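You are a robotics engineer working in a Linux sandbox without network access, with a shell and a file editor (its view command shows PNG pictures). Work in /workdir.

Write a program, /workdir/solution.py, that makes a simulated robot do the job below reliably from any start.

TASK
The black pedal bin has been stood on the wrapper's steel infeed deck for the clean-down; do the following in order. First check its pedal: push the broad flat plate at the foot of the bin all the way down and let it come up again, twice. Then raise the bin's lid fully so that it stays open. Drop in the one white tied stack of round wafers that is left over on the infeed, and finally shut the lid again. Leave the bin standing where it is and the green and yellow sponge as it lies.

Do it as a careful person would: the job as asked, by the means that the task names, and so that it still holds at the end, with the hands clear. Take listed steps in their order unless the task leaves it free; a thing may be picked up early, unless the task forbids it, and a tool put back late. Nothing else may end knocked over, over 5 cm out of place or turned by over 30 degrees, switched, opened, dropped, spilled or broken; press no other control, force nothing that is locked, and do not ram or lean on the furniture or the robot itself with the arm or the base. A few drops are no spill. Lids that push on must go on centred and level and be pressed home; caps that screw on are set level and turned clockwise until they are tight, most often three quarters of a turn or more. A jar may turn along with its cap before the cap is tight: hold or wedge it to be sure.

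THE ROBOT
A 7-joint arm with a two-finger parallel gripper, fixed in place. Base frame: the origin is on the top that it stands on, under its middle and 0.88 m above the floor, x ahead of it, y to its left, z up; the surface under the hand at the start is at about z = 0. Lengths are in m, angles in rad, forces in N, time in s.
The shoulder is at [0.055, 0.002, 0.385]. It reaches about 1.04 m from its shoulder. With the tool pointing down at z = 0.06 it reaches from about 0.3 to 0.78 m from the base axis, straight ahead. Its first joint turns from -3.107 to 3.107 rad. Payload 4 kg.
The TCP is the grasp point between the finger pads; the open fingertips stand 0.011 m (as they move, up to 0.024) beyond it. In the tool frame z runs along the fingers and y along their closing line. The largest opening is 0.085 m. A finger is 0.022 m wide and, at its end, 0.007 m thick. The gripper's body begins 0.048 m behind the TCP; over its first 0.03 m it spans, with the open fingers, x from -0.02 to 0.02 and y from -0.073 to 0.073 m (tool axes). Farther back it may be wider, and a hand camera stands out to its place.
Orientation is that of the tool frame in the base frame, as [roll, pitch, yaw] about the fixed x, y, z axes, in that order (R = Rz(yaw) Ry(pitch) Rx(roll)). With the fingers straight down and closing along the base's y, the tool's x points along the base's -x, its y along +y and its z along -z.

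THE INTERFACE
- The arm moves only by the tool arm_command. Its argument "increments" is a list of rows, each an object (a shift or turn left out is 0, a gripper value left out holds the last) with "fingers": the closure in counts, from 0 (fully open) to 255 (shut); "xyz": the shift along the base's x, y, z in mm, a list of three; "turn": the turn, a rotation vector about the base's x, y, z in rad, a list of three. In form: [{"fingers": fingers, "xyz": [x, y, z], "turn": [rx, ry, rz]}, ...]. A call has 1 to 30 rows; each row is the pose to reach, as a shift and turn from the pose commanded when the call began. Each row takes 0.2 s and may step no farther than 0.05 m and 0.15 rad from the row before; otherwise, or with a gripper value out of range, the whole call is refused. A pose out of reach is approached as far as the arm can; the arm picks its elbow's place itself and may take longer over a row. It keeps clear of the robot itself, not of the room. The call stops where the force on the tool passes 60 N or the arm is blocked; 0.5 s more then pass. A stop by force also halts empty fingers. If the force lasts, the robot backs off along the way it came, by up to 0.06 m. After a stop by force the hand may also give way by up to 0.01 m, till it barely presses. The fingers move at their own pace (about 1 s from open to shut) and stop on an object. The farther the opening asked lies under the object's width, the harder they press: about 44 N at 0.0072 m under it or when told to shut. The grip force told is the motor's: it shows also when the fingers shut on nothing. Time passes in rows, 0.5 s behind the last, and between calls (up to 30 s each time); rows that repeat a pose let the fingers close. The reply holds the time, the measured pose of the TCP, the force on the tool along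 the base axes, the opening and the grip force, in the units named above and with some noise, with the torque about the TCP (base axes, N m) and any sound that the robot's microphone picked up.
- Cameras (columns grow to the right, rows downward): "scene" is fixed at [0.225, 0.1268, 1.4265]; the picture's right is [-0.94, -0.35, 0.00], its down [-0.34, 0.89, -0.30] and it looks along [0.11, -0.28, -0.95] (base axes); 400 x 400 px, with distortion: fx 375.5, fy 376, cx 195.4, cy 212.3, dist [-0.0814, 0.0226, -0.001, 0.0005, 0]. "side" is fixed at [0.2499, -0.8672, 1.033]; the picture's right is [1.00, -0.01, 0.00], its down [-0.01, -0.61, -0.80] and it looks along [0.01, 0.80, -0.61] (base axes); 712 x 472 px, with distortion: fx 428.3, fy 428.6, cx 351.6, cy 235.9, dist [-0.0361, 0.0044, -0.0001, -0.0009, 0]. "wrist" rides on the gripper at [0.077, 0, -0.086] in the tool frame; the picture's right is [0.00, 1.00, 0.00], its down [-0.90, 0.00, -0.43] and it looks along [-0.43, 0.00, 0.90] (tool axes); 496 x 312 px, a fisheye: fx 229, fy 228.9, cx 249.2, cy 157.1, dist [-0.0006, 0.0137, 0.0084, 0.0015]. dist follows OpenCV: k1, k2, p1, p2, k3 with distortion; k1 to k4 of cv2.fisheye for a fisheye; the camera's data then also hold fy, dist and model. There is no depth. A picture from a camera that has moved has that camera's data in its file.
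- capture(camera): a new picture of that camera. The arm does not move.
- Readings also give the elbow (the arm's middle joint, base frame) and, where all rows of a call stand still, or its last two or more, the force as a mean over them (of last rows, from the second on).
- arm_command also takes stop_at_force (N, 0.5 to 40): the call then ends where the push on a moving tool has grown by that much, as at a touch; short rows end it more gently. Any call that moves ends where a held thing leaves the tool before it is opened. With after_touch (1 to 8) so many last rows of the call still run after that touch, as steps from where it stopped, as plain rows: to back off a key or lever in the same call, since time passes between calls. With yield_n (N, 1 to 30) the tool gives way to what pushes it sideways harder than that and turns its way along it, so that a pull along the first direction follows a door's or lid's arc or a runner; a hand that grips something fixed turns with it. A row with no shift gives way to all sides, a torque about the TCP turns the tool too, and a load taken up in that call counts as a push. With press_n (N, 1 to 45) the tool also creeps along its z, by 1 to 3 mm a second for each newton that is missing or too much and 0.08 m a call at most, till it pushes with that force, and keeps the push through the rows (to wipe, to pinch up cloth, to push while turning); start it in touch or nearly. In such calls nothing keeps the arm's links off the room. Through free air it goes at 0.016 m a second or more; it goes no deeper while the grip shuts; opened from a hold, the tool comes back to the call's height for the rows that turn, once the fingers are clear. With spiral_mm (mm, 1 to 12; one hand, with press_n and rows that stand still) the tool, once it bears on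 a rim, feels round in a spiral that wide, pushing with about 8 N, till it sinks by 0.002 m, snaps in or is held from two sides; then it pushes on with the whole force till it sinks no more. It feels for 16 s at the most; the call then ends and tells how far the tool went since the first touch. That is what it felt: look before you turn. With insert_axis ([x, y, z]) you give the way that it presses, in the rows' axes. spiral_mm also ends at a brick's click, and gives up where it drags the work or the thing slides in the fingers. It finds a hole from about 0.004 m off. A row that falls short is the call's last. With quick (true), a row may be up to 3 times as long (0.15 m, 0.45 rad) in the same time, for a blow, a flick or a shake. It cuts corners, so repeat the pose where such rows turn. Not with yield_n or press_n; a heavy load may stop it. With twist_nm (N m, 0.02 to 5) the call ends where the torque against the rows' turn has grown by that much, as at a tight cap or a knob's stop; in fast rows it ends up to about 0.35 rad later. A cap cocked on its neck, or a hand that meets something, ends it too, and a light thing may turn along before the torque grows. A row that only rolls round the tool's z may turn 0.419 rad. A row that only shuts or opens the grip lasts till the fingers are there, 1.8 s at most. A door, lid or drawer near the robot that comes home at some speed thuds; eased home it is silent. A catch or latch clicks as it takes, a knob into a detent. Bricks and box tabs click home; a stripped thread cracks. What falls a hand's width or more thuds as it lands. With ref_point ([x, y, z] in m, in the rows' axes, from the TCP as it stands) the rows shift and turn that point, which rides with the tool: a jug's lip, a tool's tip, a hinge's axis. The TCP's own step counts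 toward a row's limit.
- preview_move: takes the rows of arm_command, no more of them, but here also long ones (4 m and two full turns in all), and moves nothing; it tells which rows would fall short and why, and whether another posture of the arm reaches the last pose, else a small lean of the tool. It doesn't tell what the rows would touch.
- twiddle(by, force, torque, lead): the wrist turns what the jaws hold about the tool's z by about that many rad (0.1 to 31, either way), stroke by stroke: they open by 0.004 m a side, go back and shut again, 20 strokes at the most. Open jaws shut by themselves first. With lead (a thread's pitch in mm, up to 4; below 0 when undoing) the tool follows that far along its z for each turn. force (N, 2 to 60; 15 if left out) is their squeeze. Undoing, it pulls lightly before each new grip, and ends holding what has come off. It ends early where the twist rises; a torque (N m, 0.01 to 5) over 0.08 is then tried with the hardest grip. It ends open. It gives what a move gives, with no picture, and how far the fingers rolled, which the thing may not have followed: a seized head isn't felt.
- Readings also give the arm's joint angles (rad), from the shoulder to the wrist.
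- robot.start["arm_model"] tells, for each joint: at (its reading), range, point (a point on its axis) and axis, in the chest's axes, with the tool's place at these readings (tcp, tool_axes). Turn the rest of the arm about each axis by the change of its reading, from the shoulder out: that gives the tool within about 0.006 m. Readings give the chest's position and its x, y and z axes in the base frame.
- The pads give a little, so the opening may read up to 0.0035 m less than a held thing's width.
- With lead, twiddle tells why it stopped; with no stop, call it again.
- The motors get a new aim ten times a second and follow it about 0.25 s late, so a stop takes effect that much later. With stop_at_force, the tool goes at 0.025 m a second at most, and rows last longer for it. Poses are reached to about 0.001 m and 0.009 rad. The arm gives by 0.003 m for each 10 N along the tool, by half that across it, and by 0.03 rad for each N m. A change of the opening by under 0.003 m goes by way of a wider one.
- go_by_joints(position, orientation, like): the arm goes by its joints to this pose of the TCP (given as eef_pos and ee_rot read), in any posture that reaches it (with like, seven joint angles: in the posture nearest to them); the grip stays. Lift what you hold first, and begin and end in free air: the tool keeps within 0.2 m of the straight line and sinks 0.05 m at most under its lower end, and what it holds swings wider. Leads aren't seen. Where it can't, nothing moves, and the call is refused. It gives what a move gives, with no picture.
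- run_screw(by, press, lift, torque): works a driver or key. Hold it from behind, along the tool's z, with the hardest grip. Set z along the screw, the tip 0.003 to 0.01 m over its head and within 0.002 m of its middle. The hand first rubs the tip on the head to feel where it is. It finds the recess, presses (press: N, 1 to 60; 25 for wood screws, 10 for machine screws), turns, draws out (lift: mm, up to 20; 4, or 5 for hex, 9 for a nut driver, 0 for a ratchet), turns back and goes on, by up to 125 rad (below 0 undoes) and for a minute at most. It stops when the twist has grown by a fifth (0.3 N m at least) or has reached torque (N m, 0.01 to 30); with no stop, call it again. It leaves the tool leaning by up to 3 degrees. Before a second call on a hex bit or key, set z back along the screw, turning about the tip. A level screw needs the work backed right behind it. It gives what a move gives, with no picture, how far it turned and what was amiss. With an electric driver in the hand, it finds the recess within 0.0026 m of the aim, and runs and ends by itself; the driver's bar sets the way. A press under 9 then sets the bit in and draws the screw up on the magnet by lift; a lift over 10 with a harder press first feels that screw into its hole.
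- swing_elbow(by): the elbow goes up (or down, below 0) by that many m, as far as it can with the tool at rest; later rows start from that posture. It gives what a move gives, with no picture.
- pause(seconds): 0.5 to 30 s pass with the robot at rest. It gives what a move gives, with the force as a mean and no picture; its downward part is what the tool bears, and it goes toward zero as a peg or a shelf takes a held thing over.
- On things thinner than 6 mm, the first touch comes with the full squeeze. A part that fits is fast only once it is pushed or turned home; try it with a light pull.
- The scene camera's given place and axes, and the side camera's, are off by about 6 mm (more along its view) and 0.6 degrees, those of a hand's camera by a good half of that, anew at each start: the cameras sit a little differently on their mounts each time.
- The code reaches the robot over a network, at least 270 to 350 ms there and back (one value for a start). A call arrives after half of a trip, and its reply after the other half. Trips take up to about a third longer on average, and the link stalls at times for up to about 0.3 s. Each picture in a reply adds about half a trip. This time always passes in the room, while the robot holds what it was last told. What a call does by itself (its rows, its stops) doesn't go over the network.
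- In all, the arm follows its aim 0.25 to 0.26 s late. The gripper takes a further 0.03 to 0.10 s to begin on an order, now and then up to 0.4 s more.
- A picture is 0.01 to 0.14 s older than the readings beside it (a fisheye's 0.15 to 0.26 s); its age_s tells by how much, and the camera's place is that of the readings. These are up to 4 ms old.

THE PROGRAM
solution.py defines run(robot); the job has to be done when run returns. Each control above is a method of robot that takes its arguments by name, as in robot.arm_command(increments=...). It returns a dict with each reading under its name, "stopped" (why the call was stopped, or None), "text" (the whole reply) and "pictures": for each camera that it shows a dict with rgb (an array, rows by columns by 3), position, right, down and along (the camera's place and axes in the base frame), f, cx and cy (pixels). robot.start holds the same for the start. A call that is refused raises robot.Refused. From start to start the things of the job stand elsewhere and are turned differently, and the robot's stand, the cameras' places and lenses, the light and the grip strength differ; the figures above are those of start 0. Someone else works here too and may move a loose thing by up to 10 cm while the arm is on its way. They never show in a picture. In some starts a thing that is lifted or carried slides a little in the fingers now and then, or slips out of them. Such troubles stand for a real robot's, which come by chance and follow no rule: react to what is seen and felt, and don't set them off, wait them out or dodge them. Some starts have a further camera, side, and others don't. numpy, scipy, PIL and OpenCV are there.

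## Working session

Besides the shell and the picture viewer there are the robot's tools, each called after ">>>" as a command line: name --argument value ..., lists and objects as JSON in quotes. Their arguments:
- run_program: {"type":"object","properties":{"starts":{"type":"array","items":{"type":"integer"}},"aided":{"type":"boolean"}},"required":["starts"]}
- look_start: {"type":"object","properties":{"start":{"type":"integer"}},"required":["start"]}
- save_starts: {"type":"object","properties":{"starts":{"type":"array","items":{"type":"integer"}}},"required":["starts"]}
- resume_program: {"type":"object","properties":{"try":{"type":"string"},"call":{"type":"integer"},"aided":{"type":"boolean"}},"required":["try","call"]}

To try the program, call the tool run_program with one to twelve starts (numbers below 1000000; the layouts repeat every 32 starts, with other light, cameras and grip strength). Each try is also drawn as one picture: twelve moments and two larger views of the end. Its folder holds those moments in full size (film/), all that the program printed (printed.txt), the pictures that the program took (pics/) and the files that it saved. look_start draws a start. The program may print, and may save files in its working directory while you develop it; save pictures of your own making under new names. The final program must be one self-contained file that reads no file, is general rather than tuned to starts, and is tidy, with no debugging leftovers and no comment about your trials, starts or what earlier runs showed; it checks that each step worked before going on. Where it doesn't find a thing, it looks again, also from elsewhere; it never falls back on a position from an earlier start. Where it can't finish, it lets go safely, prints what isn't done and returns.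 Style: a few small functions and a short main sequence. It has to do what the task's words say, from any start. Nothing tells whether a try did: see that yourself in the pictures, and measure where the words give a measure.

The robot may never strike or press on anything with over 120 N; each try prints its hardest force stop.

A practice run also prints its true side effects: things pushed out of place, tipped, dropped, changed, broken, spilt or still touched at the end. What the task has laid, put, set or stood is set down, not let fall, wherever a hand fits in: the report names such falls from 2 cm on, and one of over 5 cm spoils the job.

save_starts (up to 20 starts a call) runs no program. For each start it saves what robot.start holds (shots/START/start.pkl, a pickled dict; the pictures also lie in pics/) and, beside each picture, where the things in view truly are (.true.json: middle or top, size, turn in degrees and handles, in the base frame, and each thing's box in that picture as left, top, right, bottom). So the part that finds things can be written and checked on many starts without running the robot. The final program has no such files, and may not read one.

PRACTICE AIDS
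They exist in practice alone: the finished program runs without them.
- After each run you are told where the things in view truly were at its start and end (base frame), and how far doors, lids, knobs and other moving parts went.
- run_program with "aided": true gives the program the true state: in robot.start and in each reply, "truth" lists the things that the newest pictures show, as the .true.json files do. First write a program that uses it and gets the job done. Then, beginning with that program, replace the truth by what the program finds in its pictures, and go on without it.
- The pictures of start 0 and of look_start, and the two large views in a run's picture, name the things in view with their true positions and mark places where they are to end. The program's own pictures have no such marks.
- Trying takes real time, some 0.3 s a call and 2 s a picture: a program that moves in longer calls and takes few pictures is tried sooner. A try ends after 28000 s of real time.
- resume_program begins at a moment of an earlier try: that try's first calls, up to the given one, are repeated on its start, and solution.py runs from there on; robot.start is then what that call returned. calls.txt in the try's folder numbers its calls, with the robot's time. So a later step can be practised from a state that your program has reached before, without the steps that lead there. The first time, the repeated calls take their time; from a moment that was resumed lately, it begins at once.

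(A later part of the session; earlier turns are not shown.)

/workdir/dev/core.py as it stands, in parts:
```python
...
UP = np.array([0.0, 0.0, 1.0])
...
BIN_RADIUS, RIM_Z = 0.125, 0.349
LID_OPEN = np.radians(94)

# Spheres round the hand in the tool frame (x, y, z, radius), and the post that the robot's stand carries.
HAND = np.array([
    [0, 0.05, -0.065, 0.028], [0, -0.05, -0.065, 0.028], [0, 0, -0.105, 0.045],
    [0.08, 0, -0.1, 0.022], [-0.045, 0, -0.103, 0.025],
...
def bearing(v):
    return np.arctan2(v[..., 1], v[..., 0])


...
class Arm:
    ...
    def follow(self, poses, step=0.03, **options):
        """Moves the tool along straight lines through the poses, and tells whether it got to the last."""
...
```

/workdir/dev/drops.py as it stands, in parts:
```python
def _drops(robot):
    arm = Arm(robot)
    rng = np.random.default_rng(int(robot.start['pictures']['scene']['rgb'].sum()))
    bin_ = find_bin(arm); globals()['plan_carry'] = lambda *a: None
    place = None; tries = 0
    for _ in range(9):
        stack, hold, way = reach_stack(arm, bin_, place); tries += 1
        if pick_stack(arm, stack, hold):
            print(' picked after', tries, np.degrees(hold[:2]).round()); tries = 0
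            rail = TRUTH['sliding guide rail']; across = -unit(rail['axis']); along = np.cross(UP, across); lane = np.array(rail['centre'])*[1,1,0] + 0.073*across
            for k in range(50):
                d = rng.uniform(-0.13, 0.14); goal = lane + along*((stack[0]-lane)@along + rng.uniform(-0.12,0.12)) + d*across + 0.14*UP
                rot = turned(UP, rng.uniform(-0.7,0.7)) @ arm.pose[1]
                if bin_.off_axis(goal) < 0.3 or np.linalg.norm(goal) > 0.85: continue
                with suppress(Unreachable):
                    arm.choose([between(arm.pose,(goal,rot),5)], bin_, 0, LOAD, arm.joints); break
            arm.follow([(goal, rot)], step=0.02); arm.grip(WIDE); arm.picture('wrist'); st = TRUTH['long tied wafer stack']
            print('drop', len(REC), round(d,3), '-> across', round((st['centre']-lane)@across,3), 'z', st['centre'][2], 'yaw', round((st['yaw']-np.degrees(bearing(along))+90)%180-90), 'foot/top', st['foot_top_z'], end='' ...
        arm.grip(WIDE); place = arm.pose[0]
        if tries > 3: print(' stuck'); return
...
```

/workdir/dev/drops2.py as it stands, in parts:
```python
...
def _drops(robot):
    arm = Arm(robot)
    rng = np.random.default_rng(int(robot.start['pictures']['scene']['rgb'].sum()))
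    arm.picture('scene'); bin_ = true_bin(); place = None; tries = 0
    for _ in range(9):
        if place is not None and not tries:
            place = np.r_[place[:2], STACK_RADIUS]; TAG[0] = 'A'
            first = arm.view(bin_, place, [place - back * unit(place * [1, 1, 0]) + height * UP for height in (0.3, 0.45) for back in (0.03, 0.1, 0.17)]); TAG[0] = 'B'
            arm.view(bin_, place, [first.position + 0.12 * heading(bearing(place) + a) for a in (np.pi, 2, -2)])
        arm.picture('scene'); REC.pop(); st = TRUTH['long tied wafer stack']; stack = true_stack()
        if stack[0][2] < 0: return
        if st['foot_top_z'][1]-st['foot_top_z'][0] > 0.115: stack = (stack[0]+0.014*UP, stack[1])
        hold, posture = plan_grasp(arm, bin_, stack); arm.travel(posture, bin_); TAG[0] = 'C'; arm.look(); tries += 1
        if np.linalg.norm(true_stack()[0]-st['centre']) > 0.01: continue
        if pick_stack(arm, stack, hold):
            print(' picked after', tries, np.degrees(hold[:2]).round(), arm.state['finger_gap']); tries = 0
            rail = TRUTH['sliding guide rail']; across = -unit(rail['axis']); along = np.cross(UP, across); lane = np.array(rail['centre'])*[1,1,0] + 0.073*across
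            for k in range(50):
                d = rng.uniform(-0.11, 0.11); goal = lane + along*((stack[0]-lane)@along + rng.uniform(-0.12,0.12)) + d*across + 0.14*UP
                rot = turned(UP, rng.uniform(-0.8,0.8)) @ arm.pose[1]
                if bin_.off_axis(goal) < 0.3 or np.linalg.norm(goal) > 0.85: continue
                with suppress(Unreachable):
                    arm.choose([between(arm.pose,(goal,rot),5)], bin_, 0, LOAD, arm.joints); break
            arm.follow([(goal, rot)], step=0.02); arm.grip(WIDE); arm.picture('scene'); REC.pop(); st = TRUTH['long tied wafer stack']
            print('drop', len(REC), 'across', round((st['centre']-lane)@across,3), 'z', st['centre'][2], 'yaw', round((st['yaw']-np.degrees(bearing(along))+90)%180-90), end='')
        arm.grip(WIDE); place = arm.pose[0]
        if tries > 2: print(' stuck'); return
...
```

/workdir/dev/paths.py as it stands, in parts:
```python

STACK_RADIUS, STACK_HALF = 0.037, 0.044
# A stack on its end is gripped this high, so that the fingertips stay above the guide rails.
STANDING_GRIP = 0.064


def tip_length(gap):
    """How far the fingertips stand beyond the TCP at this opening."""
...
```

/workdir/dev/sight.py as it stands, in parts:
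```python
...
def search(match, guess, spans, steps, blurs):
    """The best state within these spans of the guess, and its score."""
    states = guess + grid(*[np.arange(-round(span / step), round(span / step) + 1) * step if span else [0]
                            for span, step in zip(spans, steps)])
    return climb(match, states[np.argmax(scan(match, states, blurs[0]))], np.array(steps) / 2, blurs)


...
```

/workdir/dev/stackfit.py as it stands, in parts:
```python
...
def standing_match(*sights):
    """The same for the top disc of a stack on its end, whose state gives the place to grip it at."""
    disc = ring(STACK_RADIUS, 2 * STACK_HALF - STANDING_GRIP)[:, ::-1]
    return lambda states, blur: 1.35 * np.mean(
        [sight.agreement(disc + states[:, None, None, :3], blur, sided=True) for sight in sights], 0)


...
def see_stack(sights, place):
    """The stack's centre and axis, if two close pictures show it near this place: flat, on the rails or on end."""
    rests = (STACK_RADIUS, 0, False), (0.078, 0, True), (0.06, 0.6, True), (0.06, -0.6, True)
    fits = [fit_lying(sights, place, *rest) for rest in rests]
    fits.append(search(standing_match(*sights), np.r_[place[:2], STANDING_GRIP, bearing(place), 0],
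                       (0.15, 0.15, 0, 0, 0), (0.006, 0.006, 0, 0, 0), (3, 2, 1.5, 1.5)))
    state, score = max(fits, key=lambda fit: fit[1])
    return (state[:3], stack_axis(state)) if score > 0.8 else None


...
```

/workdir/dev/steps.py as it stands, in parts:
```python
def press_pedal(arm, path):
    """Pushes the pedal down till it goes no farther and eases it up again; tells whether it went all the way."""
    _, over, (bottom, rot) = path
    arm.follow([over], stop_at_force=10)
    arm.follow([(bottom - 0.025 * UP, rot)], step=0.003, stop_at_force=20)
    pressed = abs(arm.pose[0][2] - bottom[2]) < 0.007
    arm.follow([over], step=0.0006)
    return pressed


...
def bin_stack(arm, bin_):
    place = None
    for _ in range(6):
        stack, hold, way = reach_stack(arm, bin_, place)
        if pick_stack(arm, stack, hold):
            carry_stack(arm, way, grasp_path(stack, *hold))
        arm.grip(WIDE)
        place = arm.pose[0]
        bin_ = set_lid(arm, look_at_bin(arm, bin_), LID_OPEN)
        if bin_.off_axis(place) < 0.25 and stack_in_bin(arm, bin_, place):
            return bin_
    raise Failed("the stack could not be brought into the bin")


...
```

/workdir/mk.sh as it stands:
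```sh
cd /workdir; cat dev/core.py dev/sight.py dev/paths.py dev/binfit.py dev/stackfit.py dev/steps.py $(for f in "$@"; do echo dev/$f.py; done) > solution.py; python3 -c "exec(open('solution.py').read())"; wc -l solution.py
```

```bash
cd /workdir && python - <<'E'
s=open('dev/steps.py').read()
s=s.replace('''    arm.follow([over], step=0.0006)
''','''    for rise, step in ((0.017, 0.001), (0.029, 0.0002)):
        arm.follow([(bottom + rise * UP, rot)], step=step)
    arm.follow([over])
''')
open('dev/steps.py','w').write(s)
s=open('dev/drops.py').read()
s=s.replace("rng.uniform(-0.13, 0.14)","rng.uniform(-0.11, 0.11)").replace("rng.uniform(-0.7,0.7)","rng.uniform(-0.8,0.8)").replace("range(9)","range(6)")
s=s.replace("print(' picked after', tries, np.degrees(hold[:2]).round())","print(' picked after', tries, np.degrees(hold[:2]).round(), arm.state['finger_gap'])")
open('dev/drops.py','w').write(s)
E
sh mk.sh dbg drops
```

```text
999 solution.py
```

>>> run_program --starts '[98,99,104,67]' --aided true

```text
start 98: the program ran to its end; ended at 350 s after 132 calls; force stops 0; side effects: none; picture: runs/022_start98/film.png
truly, at the start (base frame, m): pedal middle [0.41, 0.143, 0.039], turned to -0.0 degrees (shut 0.0, open 6.0); pedal bin lid middle [0.536, 0.064, 0.363], turned to -0.0 degrees (shut 0.0, open 94.0); long tied wafer stack middle [0.721, -0.503, 0.037], turned 16.0 degrees; pedal bin middle [0.537, 0.063, 0.173], turned -122.0 degrees
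truly, at the end (base frame, m): pedal middle [0.41, 0.143, 0.039], turned to -0.0 degrees (shut 0.0, open 6.0); pedal bin lid middle [0.536, 0.064, 0.363], turned to -0.0 degrees (shut 0.0, open 94.0); long tied wafer stack middle [0.673, -0.289, 0.069], turned -134.0 degrees; pedal bin middle [0.537, 0.063, 0.173], turned -122.0 degrees; sliding guide rail middle [0.663, -0.227, 0.023], slid to 0.0 (shut 0.0, open 0.03); chain pusher middle [0.701, -0.3, 0.002], slid to -0.0 (shut -0.104, open 0.004); chain pusher middle [0.486, -0.3, 0.002], slid to -0.0 (shut -0.104, open 0.004); chain carrier middle [0.582, -0.305, -0.086], slid to 0.0 (shut -1.008, open 1.104); chain pusher middle [0.582, -0.3, -0.098], slid to -0.0 (shut -0.004, open 0.104); chain carrier middle [0.486, -0.305, -0.086], slid to 0.0 (shut -1.104, open 1.008); chain pusher middle [0.916, -0.3, 0.002], slid to -0.0 (shut -0.104, open 0.004); chain carrier middle [0.916, -0.305, -0.086], slid to 0.0 (shut -0.675, open 1.438); chain carrier middle [0.367, -0.305, -0.086], slid to 0.0 (shut -1.223, open 0.89); chain pusher middle [0.367, -0.3, -0.098], slid to -0.0 (shut -0.004, open 0.104); chain pusher middle [0.271, -0.3, 0.002], slid to -0.0 (shut -0.104, open 0.004); sponge middle [1.0, -0.02, 0.016]
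truly, parts that move: pedal turns from 0 (shut) to 6 (open) degrees: -0 at the start, -0 to -0 on the way, -0 at the end; pedal bin lid turns from 0 (shut) to 94 (open) degrees: -0 at the start, -0 to -0 on the way, -0 at the end; sliding guide rail slides from 0 (shut) to 30 (open) mm: 0 at the start, 0 to 0 on the way, 0 at the end; chain pusher slides from -104 (shut) to 4 (open) mm: -0 at the start, -0 to -0 on the way, -0 at the end; chain carrier slides from -793 (shut) to 1320 (open) mm: 0 at the start, 0 to 0 on the way, 0 at the end; chain pusher slides from -4 (shut) to 104 (open) mm: -0 at the start, -0 to -0 on the way, -0 at the end; chain carrier slides from -1104 (shut) to 1008 (open) mm: 0 at the start, 0 to 0 on the way, 0 at the end; chain carrier slides from -675 (shut) to 1438 (open) mm: 0 at the start, 0 to 0 on the way, 0 at the end
 picked after 2 [-16.  20.] 0.0745
drop 9 -0.038 -> across 0.002 z 0.044 yaw -1 foot/top [0.0, 0.088] picked after 1 [0. 0.] 0.075
drop 13 0.084 -> across 0.085 z 0.089 yaw 33 foot/top [0.045, 0.133] picked after 1 [  0. -40.] 0.0744
drop 23 0.089 -> across 0.089 z 0.089 yaw 12 foot/top [0.045, 0.133] picked after 1 [ -8. -10.] 0.0749
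drop 27 0.036 -> across 0.035 z 0.082 yaw 68 foot/top [0.032, 0.132] picked after 1 [-8. 10.] 0.0749
drop 31 -0.065 -> across -0.011 z 0.069 yaw 46 foot/top [0.009, 0.13]picks 6 rolls 0 swings 0 presses 0 see_bin 1 see_stack 8 lost 1 thuds 0 refused 0 [0.5 0.4 0.7 0. ] [ 2.2  3.4 20.  88.8]

start 99: the program ran to its end; ended at 308 s after 118 calls; force stops 0; side effects: none; picture: runs/022_start99/film.png
truly, at the start (base frame, m): pedal middle [0.165, 0.463, 0.039], turned to -0.0 degrees (shut 0.0, open 6.0); pedal bin lid middle [0.313, 0.484, 0.363], turned to -0.0 degrees (shut 0.0, open 94.0); long tied wafer stack middle [0.788, 0.175, 0.037], turned 86.0 degrees; pedal bin middle [0.314, 0.484, 0.173], turned -82.0 degrees
truly, at the end (base frame, m): pedal middle [0.165, 0.463, 0.039], turned to -0.0 degrees (shut 0.0, open 6.0); pedal bin lid middle [0.313, 0.484, 0.363], turned to -0.0 degrees (shut 0.0, open 94.0); long tied wafer stack middle [0.69, 0.237, 0.083], turned 28.0 degrees; pedal bin middle [0.314, 0.484, 0.173], turned -82.0 degrees; wafer crumb middle [0.768, 0.276, 0.046], turned -130.0 degrees; chain pusher middle [0.566, 0.212, 0.002], slid to -0.0 (shut -0.104, open 0.004); chain pusher middle [0.718, 0.365, 0.002], slid to -0.0 (shut -0.104, open 0.004); sliding guide rail middle [0.488, 0.237, 0.023], slid to 0.0 (shut 0.0, open 0.03); chain pusher middle [0.414, 0.06, 0.002], slid to -0.0 (shut -0.104, open 0.004); chain pusher middle [0.87, 0.517, 0.002], slid to -0.0 (shut -0.104, open 0.004); sponge middle [0.578, 0.627, 0.016]
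truly, parts that move: pedal turns from 0 (shut) to 6 (open) degrees: -0 at the start, -0 to -0 on the way, -0 at the end; pedal bin lid turns from 0 (shut) to 94 (open) degrees: -0 at the start, -0 to -0 on the way, -0 at the end; chain pusher slides from -104 (shut) to 4 (open) mm: -0 at the start, -0 to -0 on the way, -0 at the end; sliding guide rail slides from 0 (shut) to 30 (open) mm: 0 at the start, 0 to 0 on the way, 0 at the end; chain carrier slides from -793 (shut) to 1320 (open) mm: 0 at the start, 0 to 0 on the way, 0 at the end; chain carrier slides from -578 (shut) to 1534 (open) mm: 0 at the start, 0 to 0 on the way, 0 at the end; chain carrier slides from -1008 (shut) to 1104 (open) mm: 0 at the start, 0 to 0 on the way, 0 at the end; crumb drawer slides from 0 (shut) to 380 (open) mm: 0 at the start, 0 to 0 on the way, 0 at the end
 picked after 1 [-8. 10.] 0.0747
drop 6 -0.106 -> across -0.221 z 0.044 yaw -51 foot/top [0.0, 0.088] picked after 2 [ 8. 10.] 0.0748
drop 13 0.021 -> across 0.001 z 0.037 yaw 1 foot/top [-0.004, 0.078] picked after 1 [0. 0.] 0.0713
drop 17 -0.044 -> across -0.011 z 0.069 yaw 41 foot/top [0.013, 0.125] picked after 1 [  0. -20.] 0.0744
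drop 21 0.072 -> across 0.057 z 0.082 yaw 26 foot/top [0.045, 0.12] picked after 1 [0. 0.] 0.0739
drop 25 0.067 -> across 0.07 z 0.083 yaw -17 foot/top [0.045, 0.12]picks 6 rolls 1 swings 0 presses 0 see_bin 1 see_stack 6 lost 0 thuds 0 refused 0 [0.1 0.5 0.4 0. ] [ 0.8  1.2 20.  40.2]

start 104: the program ran to its end; ended at 283 s after 116 calls; force stops 0; side effects: none; picture: runs/022_start104/film.png
truly, at the start (base frame, m): pedal middle [0.657, -0.08, 0.039], turned to -0.0 degrees (shut 0.0, open 6.0); pedal bin lid middle [0.714, 0.058, 0.363], turned to -0.0 degrees (shut 0.0, open 94.0); long tied wafer stack middle [0.586, 0.519, 0.037], turned -31.0 degrees; pedal bin middle [0.714, 0.059, 0.173], turned -22.0 degrees
truly, at the end (base frame, m): pedal middle [0.657, -0.08, 0.039], turned to -0.0 degrees (shut 0.0, open 6.0); pedal bin lid middle [0.714, 0.058, 0.363], turned to -0.0 degrees (shut 0.0, open 94.0); long tied wafer stack middle [0.511, 0.422, 0.082], turned -95.0 degrees; pedal bin middle [0.714, 0.059, 0.173], turned -22.0 degrees; chain pusher middle [0.535, 0.35, 0.002], slid to -0.0 (shut -0.104, open 0.004); chain carrier middle [0.535, 0.354, -0.086], slid to 0.0 (shut -0.675, open 1.438); chain pusher middle [0.32, 0.35, 0.002], slid to -0.0 (shut -0.104, open 0.004); chain carrier middle [0.438, 0.354, -0.086], slid to 0.0 (shut -0.578, open 1.534); chain carrier middle [0.653, 0.354, -0.086], slid to 0.0 (shut -0.793, open 1.32); chain pusher middle [0.75, 0.35, 0.002], slid to -0.0 (shut -0.104, open 0.004); chain pusher middle [0.653, 0.35, -0.098], slid to -0.0 (shut -0.004, open 0.104); chain carrier middle [0.32, 0.354, -0.086], slid to 0.0 (shut -0.46, open 1.653); sliding guide rail middle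 [0.787, 0.277, 0.023], slid to 0.0 (shut 0.0, open 0.03); chain carrier middle [0.75, 0.354, -0.086], slid to 0.0 (shut -0.89, open 1.223); sponge middle [0.45, 0.07, 0.016]; chain carrier middle [0.223, 0.354, -0.086], slid to 0.0 (shut -0.363, open 1.749)
truly, parts that move: pedal turns from 0 (shut) to 6 (open) degrees: -0 at the start, -0 to -0 on the way, -0 at the end; pedal bin lid turns from 0 (shut) to 94 (open) degrees: -0 at the start, -0 to -0 on the way, -0 at the end; chain pusher slides from -104 (shut) to 4 (open) mm: -0 at the start, -0 to -0 on the way, -0 at the end; chain carrier slides from -675 (shut) to 1438 (open) mm: 0 at the start, 0 to 0 on the way, 0 at the end; chain carrier slides from -578 (shut) to 1534 (open) mm: 0 at the start, 0 to 0 on the way, 0 at the end; chain carrier slides from -793 (shut) to 1320 (open) mm: 0 at the start, 0 to 0 on the way, 0 at the end; chain carrier slides from -460 (shut) to 1653 (open) mm: 0 at the start, 0 to 0 on the way, 0 at the end; sliding guide rail slides from 0 (shut) to 30 (open) mm: 0 at the start, 0 to 0 on the way, 0 at the end
 picked after 1 [8. 0.] 0.0749
drop 6 0.061 -> across 0.063 z 0.083 yaw -15 foot/top [0.038, 0.128] picked after 1 [0. 0.] 0.0701
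drop 10 0.064 -> across 0.002 z 0.044 yaw 76 foot/top [0.0, 0.088] picked after 1 [0. 0.] 0.0747
drop 14 -0.014 -> across 0.005 z 0.062 yaw -90 foot/top [0.001, 0.123] picked after 1 [ 0. 30.] 0.075
drop 18 -0.049 -> across -0.004 z 0.062 yaw -90 foot/top [-0.002, 0.127] picked after 1 [  0. -30.] 0.0746
drop 22 0.043 -> across 0.007 z 0.078 yaw 58 foot/top [0.029, 0.127] picked after 1 [0. 0.] 0.0749
drop 26 0.058 -> across 0.072 z 0.082 yaw 85 foot/top [0.037, 0.128]picks 6 rolls 0 swings 0 presses 0 see_bin 1 see_stack 6 lost 1 thuds 0 refused 0 [0.2 1.2 0.  0. ] [ 3.   1.1 20.  45.8]

start 67: the program ran to its end; ended at 333 s after 135 calls; force stops 0; side effects: none; picture: runs/022_start67/film.png
truly, at the start (base frame, m): pedal middle [0.165, 0.463, 0.039], turned to -0.0 degrees (shut 0.0, open 6.0); pedal bin lid middle [0.313, 0.484, 0.363], turned to -0.0 degrees (shut 0.0, open 94.0); long tied wafer stack middle [0.788, 0.175, 0.037], turned 86.0 degrees; pedal bin middle [0.314, 0.484, 0.173], turned -82.0 degrees
truly, at the end (base frame, m): pedal middle [0.165, 0.463, 0.039], turned to -0.0 degrees (shut 0.0, open 6.0); pedal bin lid middle [0.313, 0.484, 0.363], turned to -0.0 degrees (shut 0.0, open 94.0); long tied wafer stack middle [0.638, 0.285, 0.037], turned -135.0 degrees; pedal bin middle [0.314, 0.484, 0.173], turned -82.0 degrees; wafer crumb middle [0.768, 0.276, 0.046], turned -130.0 degrees; chain pusher middle [0.566, 0.212, 0.002], slid to -0.0 (shut -0.104, open 0.004); chain pusher middle [0.718, 0.365, 0.002], slid to -0.0 (shut -0.104, open 0.004); sliding guide rail middle [0.488, 0.237, 0.023], slid to 0.0 (shut 0.0, open 0.03); chain pusher middle [0.414, 0.06, 0.002], slid to -0.0 (shut -0.104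, open 0.004); chain pusher middle [0.87, 0.517, 0.002], slid to -0.0 (shut -0.104, open 0.004); sponge middle [0.58, 0.622, 0.016]
truly, parts that move: pedal turns from 0 (shut) to 6 (open) degrees: -0 at the start, -0 to -0 on the way, -0 at the end; pedal bin lid turns from 0 (shut) to 94 (open) degrees: -0 at the start, -0 to -0 on the way, -0 at the end; chain pusher slides from -104 (shut) to 4 (open) mm: -0 at the start, -0 to -0 on the way, -0 at the end; sliding guide rail slides from 0 (shut) to 30 (open) mm: 0 at the start, 0 to 0 on the way, 0 at the end; chain carrier slides from -675 (shut) to 1438 (open) mm: 0 at the start, 0 to 0 on the way, -0 at the end; chain carrier slides from -578 (shut) to 1534 (open) mm: 0 at the start, 0 to 0 on the way, 0 at the end; chain carrier slides from -890 (shut) to 1223 (open) mm: 0 at the start, 0 to 0 on the way, 0 at the end; chain carrier slides from -460 (shut) to 1653 (open) mm: 0 at the start, 0 to 0 on the way, 0 at the end
 picked after 1 [-8.  0.] 0.0749
drop 9 -0.025 -> across -0.0 z 0.037 yaw 0 foot/top [-0.006, 0.079] picked after 1 [0. 0.] 0.0712
drop 13 -0.038 -> across -0.0 z 0.037 yaw 0 foot/top [-0.009, 0.082] picked after 1 [0. 0.] 0.0713
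drop 17 -0.035 -> across -0.001 z 0.045 yaw 42 foot/top [0.0, 0.09] picked after 1 [0. 0.] 0.0749
drop 21 0.01 -> across -0.004 z 0.062 yaw -90 foot/top [-0.005, 0.129] picked after 1 [ 0. 30.] 0.0748
drop 25 -0.064 -> across -0.097 z 0.082 yaw -68 foot/top [0.031, 0.133] picked after 1 [0. 0.] 0.0742
drop 29 0.001 -> across -0.001 z 0.037 yaw 0 foot/top [-0.012, 0.086]picks 6 rolls 2 swings 0 presses 0 see_bin 1 see_stack 7 lost 1 thuds 0 refused 0 [0.1 1.1 0.8 0. ] [ 5.   2.  19.  63.5]
```

```bash
cd /workdir && for n in 98 67; do echo "## $n"; grep -E "pic |=> (see_stack|confirm|pick|plan_grasp|roll)|FAILED|held|=> climb" runs/022_start$n/log.txt | grep -v "^=> climb" | sed 's/ q \[[^]]*\]//' | cut -c1-170 | head -60; done
```

```text
## 98
  pic 0 wrist {'n lid': -0.0, 'stack': [0.721, -0.503, 0.037]}
  pic 1 wrist {'n lid': -0.0, 'stack': [0.721, -0.503, 0.037]}
  pic 2 wrist {'n lid': -0.0, 'stack': [0.721, -0.503, 0.037], ' rail': 0.0}
  pic 3 wrist {'n lid': -0.0, 'stack': [0.721, -0.503, 0.037], ' rail': 0.0}
=> see_stack [array([ 0.7211, -0.5032,  0.0394]), array([0.96, 0.27, 0.  ]), 'err', array([ 0.1, -0.3,  2.4,  0.6])]
=> plan_grasp [-16.  20. -57.]
  pic 4 wrist {'n lid': -0.0, 'stack': [0.721, -0.503, 0.037], ' rail': 0.0}
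=> confirm_stack [array([ 0.7204, -0.502 ,  0.0394]), array([0.96, 0.27, 0.  ]), 'err', array([-0.3,  1.2,  2.4,  0.6])]
arm_co t 74.9 p [0.709, -0.4982, 0.1116] F [0.6, 0.1, 1.0]  gap 0.0 19.2 stopped in row 8: the held thing left the too  
=> pick_stack False
  pic 5 wrist {'n lid': -0.0, 'stack': [0.72, -0.51, 0.037], ' rail': 0.0}
  pic 6 wrist {'n lid': -0.0, 'stack': [0.72, -0.51, 0.037], ' rail': 0.0}
=> see_stack [array([ 0.7193, -0.5101,  0.037 ]), array([0.96, 0.28, 0.  ]), 'err', array([-0.7,  0.1,  0. ,  0.3])]
=> plan_grasp [-16.  20. -57.]
  pic 7 wrist {'n lid': -0.0, 'stack': [0.72, -0.51, 0.037], ' rail': 0.0}
=> confirm_stack [array([ 0.7206, -0.5101,  0.037 ]), array([0.95, 0.3 , 0.  ]), 'err', array([ 0.5, -0.3,  0. ,  1.4])]
=> pick_stack True
  pic 8 wrist {'n lid': -0.0, 'stack': [0.605, -0.302, 0.044], ' rail': 0.0}
  pic 9 wrist {'n lid': -0.0, 'stack': [0.605, -0.302, 0.044], ' rail': 0.0}
  pic 10 wrist {'n lid': -0.0, 'stack': [0.605, -0.302, 0.044], ' rail': 0.0}
=> see_stack [array([ 0.6052, -0.3006,  0.064 ]), array([ 0.93, -0.37,  0.  ]), 'err', array([ 0.2,  1.4, 20. , 20.6])]
=> plan_grasp [ 0.  0. 57.]
  pic 11 wrist {'n lid': -0.0, 'stack': [0.605, -0.302, 0.044], ' rail': 0.0}
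=> confirm_stack [array([ 0.606 , -0.3026,  0.064 ]), array([ 0.89, -0.46,  0.  ]), 'err', array([ 1. , -0.6, 20. , 26.2])]
=> pick_stack True
  pic 12 wrist {'n lid': -0.0, 'stack': [0.601, -0.385, 0.089], ' rail': 0.0}
  pic 13 wrist {'n lid': -0.0, 'stack': [0.601, -0.385, 0.089], ' rail': 0.0}
  pic 14 wrist {'n lid': -0.0, 'stack': [0.601, -0.385, 0.089], ' rail': 0.0}
=> see_stack [array([ 0.5986, -0.3841,  0.091 ]), array([ 0.08, -0.03,  1.  ]), 'err', array([-1.5,  2.1,  2. , 87.2])]
=> plan_grasp [  0. -40.  57.]
  pic 15 wrist {'n lid': -0.0, 'stack': [0.601, -0.385, 0.089], ' rail': 0.0}
=> confirm_stack None
  pic 16 wrist {'n lid': -0.0, 'stack': [0.601, -0.385, 0.089], ' rail': 0.0}
  pic 17 wrist {'n lid': -0.0, 'stack': [0.601, -0.385, 0.089], ' rail': 0.0}
=> see_stack [array([ 0.5997, -0.3848,  0.0922]), array([ 0.03, -0.01,  1.  ]), 'err', array([-0.9,  0.9,  3.3, 88.8])]
=> plan_grasp [  0. -40.  57.]
  pic 18 wrist {'n lid': -0.0, 'stack': [0.601, -0.385, 0.089], ' rail': 0.0}
=> confirm_stack None
  pic 19 wrist {'n lid': -0.0, 'stack': [0.601, -0.385, 0.089], ' rail': 0.0}
  pic 20 wrist {'n lid': -0.0, 'stack': [0.601, -0.385, 0.089], ' rail': 0.0}
=> see_stack [array([ 0.599 , -0.3851,  0.093 ]), array([ 0.05, -0.02,  1.  ]), 'err', array([-1.7,  1. ,  4. , 88.2])]
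=> plan_grasp [  0. -40.  57.]
  pic 21 wrist {'n lid': -0.0, 'stack': [0.601, -0.385, 0.089], ' rail': 0.0}
=> confirm_stack [array([ 0.5977, -0.3831,  0.093 ]), array([ 0.05, -0.03,  1.  ]), 'err', array([-1.7,  3.4,  4. , 88.5])]
=> pick_stack True
  pic 22 wrist {'n lid': -0.0, 'stack': [0.658, -0.389, 0.089], ' rail': 0.0}
  pic 23 wrist {'n lid': -0.0, 'stack': [0.653, -0.522, 0.038], ' rail': 0.0}
  pic 24 wrist {'n lid': -0.0, 'stack': [0.653, -0.522, 0.038], ' rail': 0.0}
=> see_stack [array([ 0.6519, -0.5218,  0.0417]), array([ 0.05,  0.99, -0.13]), 'err', array([-0.2, -1.1,  3.7,  7.8])]
=> plan_grasp [ -8. -10. -57.]
  pic 25 wrist {'n lid': -0.0, 'stack': [0.653, -0.522, 0.038], ' rail': 0.0}
=> confirm_stack [array([ 0.6519, -0.5198,  0.0417]), array([ 0.01,  0.99, -0.13]), 'err', array([-2.2, -1.1,  3.7,  7.4])]
=> pick_stack True
  pic 26 wrist {'n lid': -0.0, 'stack': [0.69, -0.335, 0.082], ' rail': 0.0}
  pic 27 wrist {'n lid': -0.0, 'stack': [0.69, -0.335, 0.082], ' rail': 0.0}
  pic 28 wrist {'n lid': -0.0, 'stack': [0.69, -0.335, 0.082], ' rail': 0.0}
=> see_stack [array([ 0.6885, -0.3347,  0.083 ]), array([ 0.38,  0.9 , -0.22]), 'err', array([ 0.3, -1.5,  1. , 12.6])]
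=> plan_grasp [ -8.  10. -57.]
  pic 29 wrist {'n lid': -0.0, 'stack': [0.69, -0.335, 0.082], ' rail': 0.0}
=> confirm_stack [array([ 0.6892, -0.334 ,  0.083 ]), array([ 0.37,  0.9 , -0.22]), 'err', array([-0.6, -1.1,  1. , 12.5])]
## 67
  pic 0 wrist {'n lid': -0.0, 'stack': [0.788, 0.175, 0.037]}
  pic 1 wrist {'n lid': -0.0, 'stack': [0.788, 0.175, 0.037]}
  pic 2 wrist {'n lid': -0.0, 'stack': [0.788, 0.175, 0.037], ' rail': 0.0}
  pic 3 wrist {'n lid': -0.0, 'stack': [0.788, 0.175, 0.037], ' rail': 0.0}
=> see_stack [array([0.787 , 0.1769, 0.037 ]), array([0.06, 1.  , 0.  ]), 'err', array([1.8, 1.2, 0. , 0.5])]
=> plan_grasp [-8. 10. 57.]
  pic 4 wrist {'n lid': -0.0, 'stack': [0.776, 0.116, 0.038], ' rail': 0.0}
=> confirm_stack None
  pic 5 wrist {'n lid': -0.0, 'stack': [0.776, 0.116, 0.038], ' rail': 0.0}
  pic 6 wrist {'n lid': -0.0, 'stack': [0.776, 0.116, 0.038], ' rail': 0.0}
=> see_stack [array([0.7756, 0.1156, 0.0383]), array([ 0.13,  0.99, -0.  ]), 'err', array([-0.4,  0.4,  0.3,  0.4])]
=> plan_grasp [-8.  0. 57.]
  pic 7 wrist {'n lid': -0.0, 'stack': [0.776, 0.116, 0.038], ' rail': 0.0}
=> confirm_stack [array([0.7756, 0.1156, 0.0383]), array([ 0.13,  0.99, -0.  ]), 'err', array([-0.4,  0.4,  0.3,  0.4])]
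=> pick_stack True
  pic 8 wrist {'n lid': -0.0, 'stack': [0.675, 0.321, 0.037], ' rail': 0.0}
  pic 9 wrist {'n lid': -0.0, 'stack': [0.675, 0.321, 0.037], ' rail': 0.0}
  pic 10 wrist {'n lid': -0.0, 'stack': [0.675, 0.321, 0.037], ' rail': 0.0}
=> see_stack [array([0.675 , 0.3216, 0.037 ]), array([0.71, 0.71, 0.  ]), 'err', array([0.4, 0.4, 0. , 0.2])]
=> plan_grasp [ 0.  0. 57.]
  pic 11 wrist {'n lid': -0.0, 'stack': [0.675, 0.321, 0.037], ' rail': 0.0}
=> confirm_stack [array([0.675 , 0.3216, 0.037 ]), array([0.71, 0.71, 0.  ]), 'err', array([0.4, 0.4, 0. , 0.2])]
=> roll_clear False
=> pick_stack True
arm_co t 144.3 p [0.5691, 0.2709, 0.1393] F [-0.7, -0.3, 0.1]  gap 0.0 21.0 stopped in row 6: the held thing left the too  
  pic 12 wrist {'n lid': -0.0, 'stack': [0.641, 0.287, 0.037], ' rail': 0.0}
  pic 13 wrist {'n lid': -0.0, 'stack': [0.641, 0.287, 0.037], ' rail': 0.0}
  pic 14 wrist {'n lid': -0.0, 'stack': [0.641, 0.287, 0.037], ' rail': 0.0}
=> see_stack [array([0.6407, 0.2845, 0.044 ]), array([0.66, 0.75, 0.1 ]), 'err', array([-2. , -1.5,  7. ,  7. ])]
=> plan_grasp [ 0.  0. 57.]
  pic 15 wrist {'n lid': -0.0, 'stack': [0.641, 0.287, 0.037], ' rail': 0.0}
=> confirm_stack [array([0.6422, 0.291 , 0.044 ]), array([0.7 , 0.71, 0.1 ]), 'err', array([3.7, 2. , 7. , 5.9])]
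=> roll_clear False
=> pick_stack True
  pic 16 wrist {'n lid': -0.0, 'stack': [0.648, 0.295, 0.045], ' rail': 0.0}
  pic 17 wrist {'n lid': -0.0, 'stack': [0.648, 0.295, 0.045], ' rail': 0.0}
  pic 18 wrist {'n lid': -0.0, 'stack': [0.648, 0.295, 0.045], ' rail': 0.0}
=> see_stack [array([0.6473, 0.298 , 0.064 ]), array([0.87, 0.49, 0.  ]), 'err', array([ 2.9,  0.9, 19. , 57.9])]
=> plan_grasp [ 0.  0. 57.]
  pic 19 wrist {'n lid': -0.0, 'stack': [0.648, 0.295, 0.045], ' rail': 0.0}
=> confirm_stack [array([0.648 , 0.2967, 0.064 ]), array([0.92, 0.4 , 0.  ]), 'err', array([ 1.7,  0.1, 19. , 63.5])]
=> pick_stack True
  pic 20 wrist {'n lid': -0.0, 'stack': [0.642, 0.294, 0.062], ' rail': 0.0}
  pic 21 wrist {'n lid': -0.0, 'stack': [0.642, 0.294, 0.062], ' rail': 0.0}
  pic 22 wrist {'n lid': -0.0, 'stack': [0.642, 0.294, 0.062], ' rail': 0.0}
=> see_stack [array([0.6417, 0.2948, 0.0643]), array([ 0.52, -0.52, -0.68]), 'err', array([ 0.8, -0.3,  2.3, 43. ])]
=> plan_grasp [ 0. 30. 57.]
  pic 23 wrist {'n lid': -0.0, 'stack': [0.642, 0.294, 0.062], ' rail': 0.0}
=> confirm_stack [array([0.6397, 0.2988, 0.0643]), array([ 0.5 , -0.53, -0.68]), 'err', array([ 5. , -1.7,  2.3, 43. ])]
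=> pick_stack True
  pic 24 wrist {'n lid': -0.0, 'stack': [0.583, 0.366, 0.082], ' rail': 0.0}
  pic 25 wrist {'n lid': -0.0, 'stack': [0.583, 0.366, 0.082], ' rail': 0.0}
  pic 26 wrist {'n lid': -0.0, 'stack': [0.583, 0.366, 0.082], ' rail': 0.0}
=> see_stack [array([0.5838, 0.3657, 0.0822]), array([ 0.92, -0.38,  0.05]), 'err', array([-0.8, -0. ,  0.2,  3. ])]
=> plan_grasp [ 0.  0. 57.]
  pic 27 wrist {'n lid': -0.0, 'stack': [0.583, 0.366, 0.082], ' rail': 0.0}
=> confirm_stack [array([0.5798, 0.3677, 0.0822]), array([ 0.91, -0.41,  0.05]), 'err', array([ 3.6, -0.3,  0.2,  3.1])]
=> pick_stack True
  pic 28 wrist {'n lid': -0.0, 'stack': [0.638, 0.285, 0.037], ' rail': 0.0}
```

```bash
cd /workdir && python - <<'E'
s=open('dev/stackfit.py').read()
s=s.replace('''    fits.append(search(standing_match(*sights), np.r_[place[:2], STANDING_GRIP, bearing(place), 0],
                       (0.15, 0.15, 0, 0, 0), (0.006, 0.006, 0, 0, 0), (3, 2, 1.5, 1.5)))
''','''    fits += [search(standing_match(*sights), np.r_[place[:2], foot + STANDING_GRIP, bearing(place), 0],
                    (0.15, 0.15, 0, 0, 0), (0.006, 0.006, 0, 0, 0), (3, 2, 1.5, 1.5)) for foot in (0, RAIL_Z)]
''')
s=s.replace("(0.078, 0, True)","(RAIL_Z + STACK_RADIUS, 0, True)")
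open('dev/stackfit.py','w').write(s)
s=open('dev/paths.py').read()
s=s.replace('''STACK_RADIUS, STACK_HALF = 0.037, 0.044
# A stack on its end is gripped this high, so that the fingertips stay above the guide rails.
STANDING_GRIP = 0.064


''','')
open('dev/paths.py','w').write(s)
s=open('dev/core.py').read()
s=s.replace('''LID_OPEN = np.radians(94)
''','''LID_OPEN = np.radians(94)
STACK_RADIUS, STACK_HALF = 0.037, 0.044
# The height of the infeed's guide rails, and that at which a stack on its end is gripped, clear of them.
RAIL_Z, STANDING_GRIP = 0.045, 0.064
''')
open('dev/core.py','w').write(s)
E
sh mk.sh; awk 'length>120{print FILENAME":"FNR": "length}' dev/core.py dev/sight.py dev/paths.py dev/binfit.py dev/stackfit.py dev/steps.py; python -m pyflakes solution.py 2>&1 | head
```

```text
913 solution.py
dev/core.py:221: 122
dev/core.py:223: 128
dev/core.py:253: 126
dev/core.py:254: 125
dev/core.py:278: 122
dev/sight.py:52: 127
dev/sight.py:103: 127
dev/paths.py:62: 126
dev/paths.py:68: 125
dev/binfit.py:5: 133
dev/binfit.py:6: 135
dev/binfit.py:19: 122
dev/binfit.py:28: 127
dev/binfit.py:83: 147
dev/binfit.py:84: 124
dev/stackfit.py:16: 121
dev/stackfit.py:46: 124
python3.13: No module named pyflakes
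```

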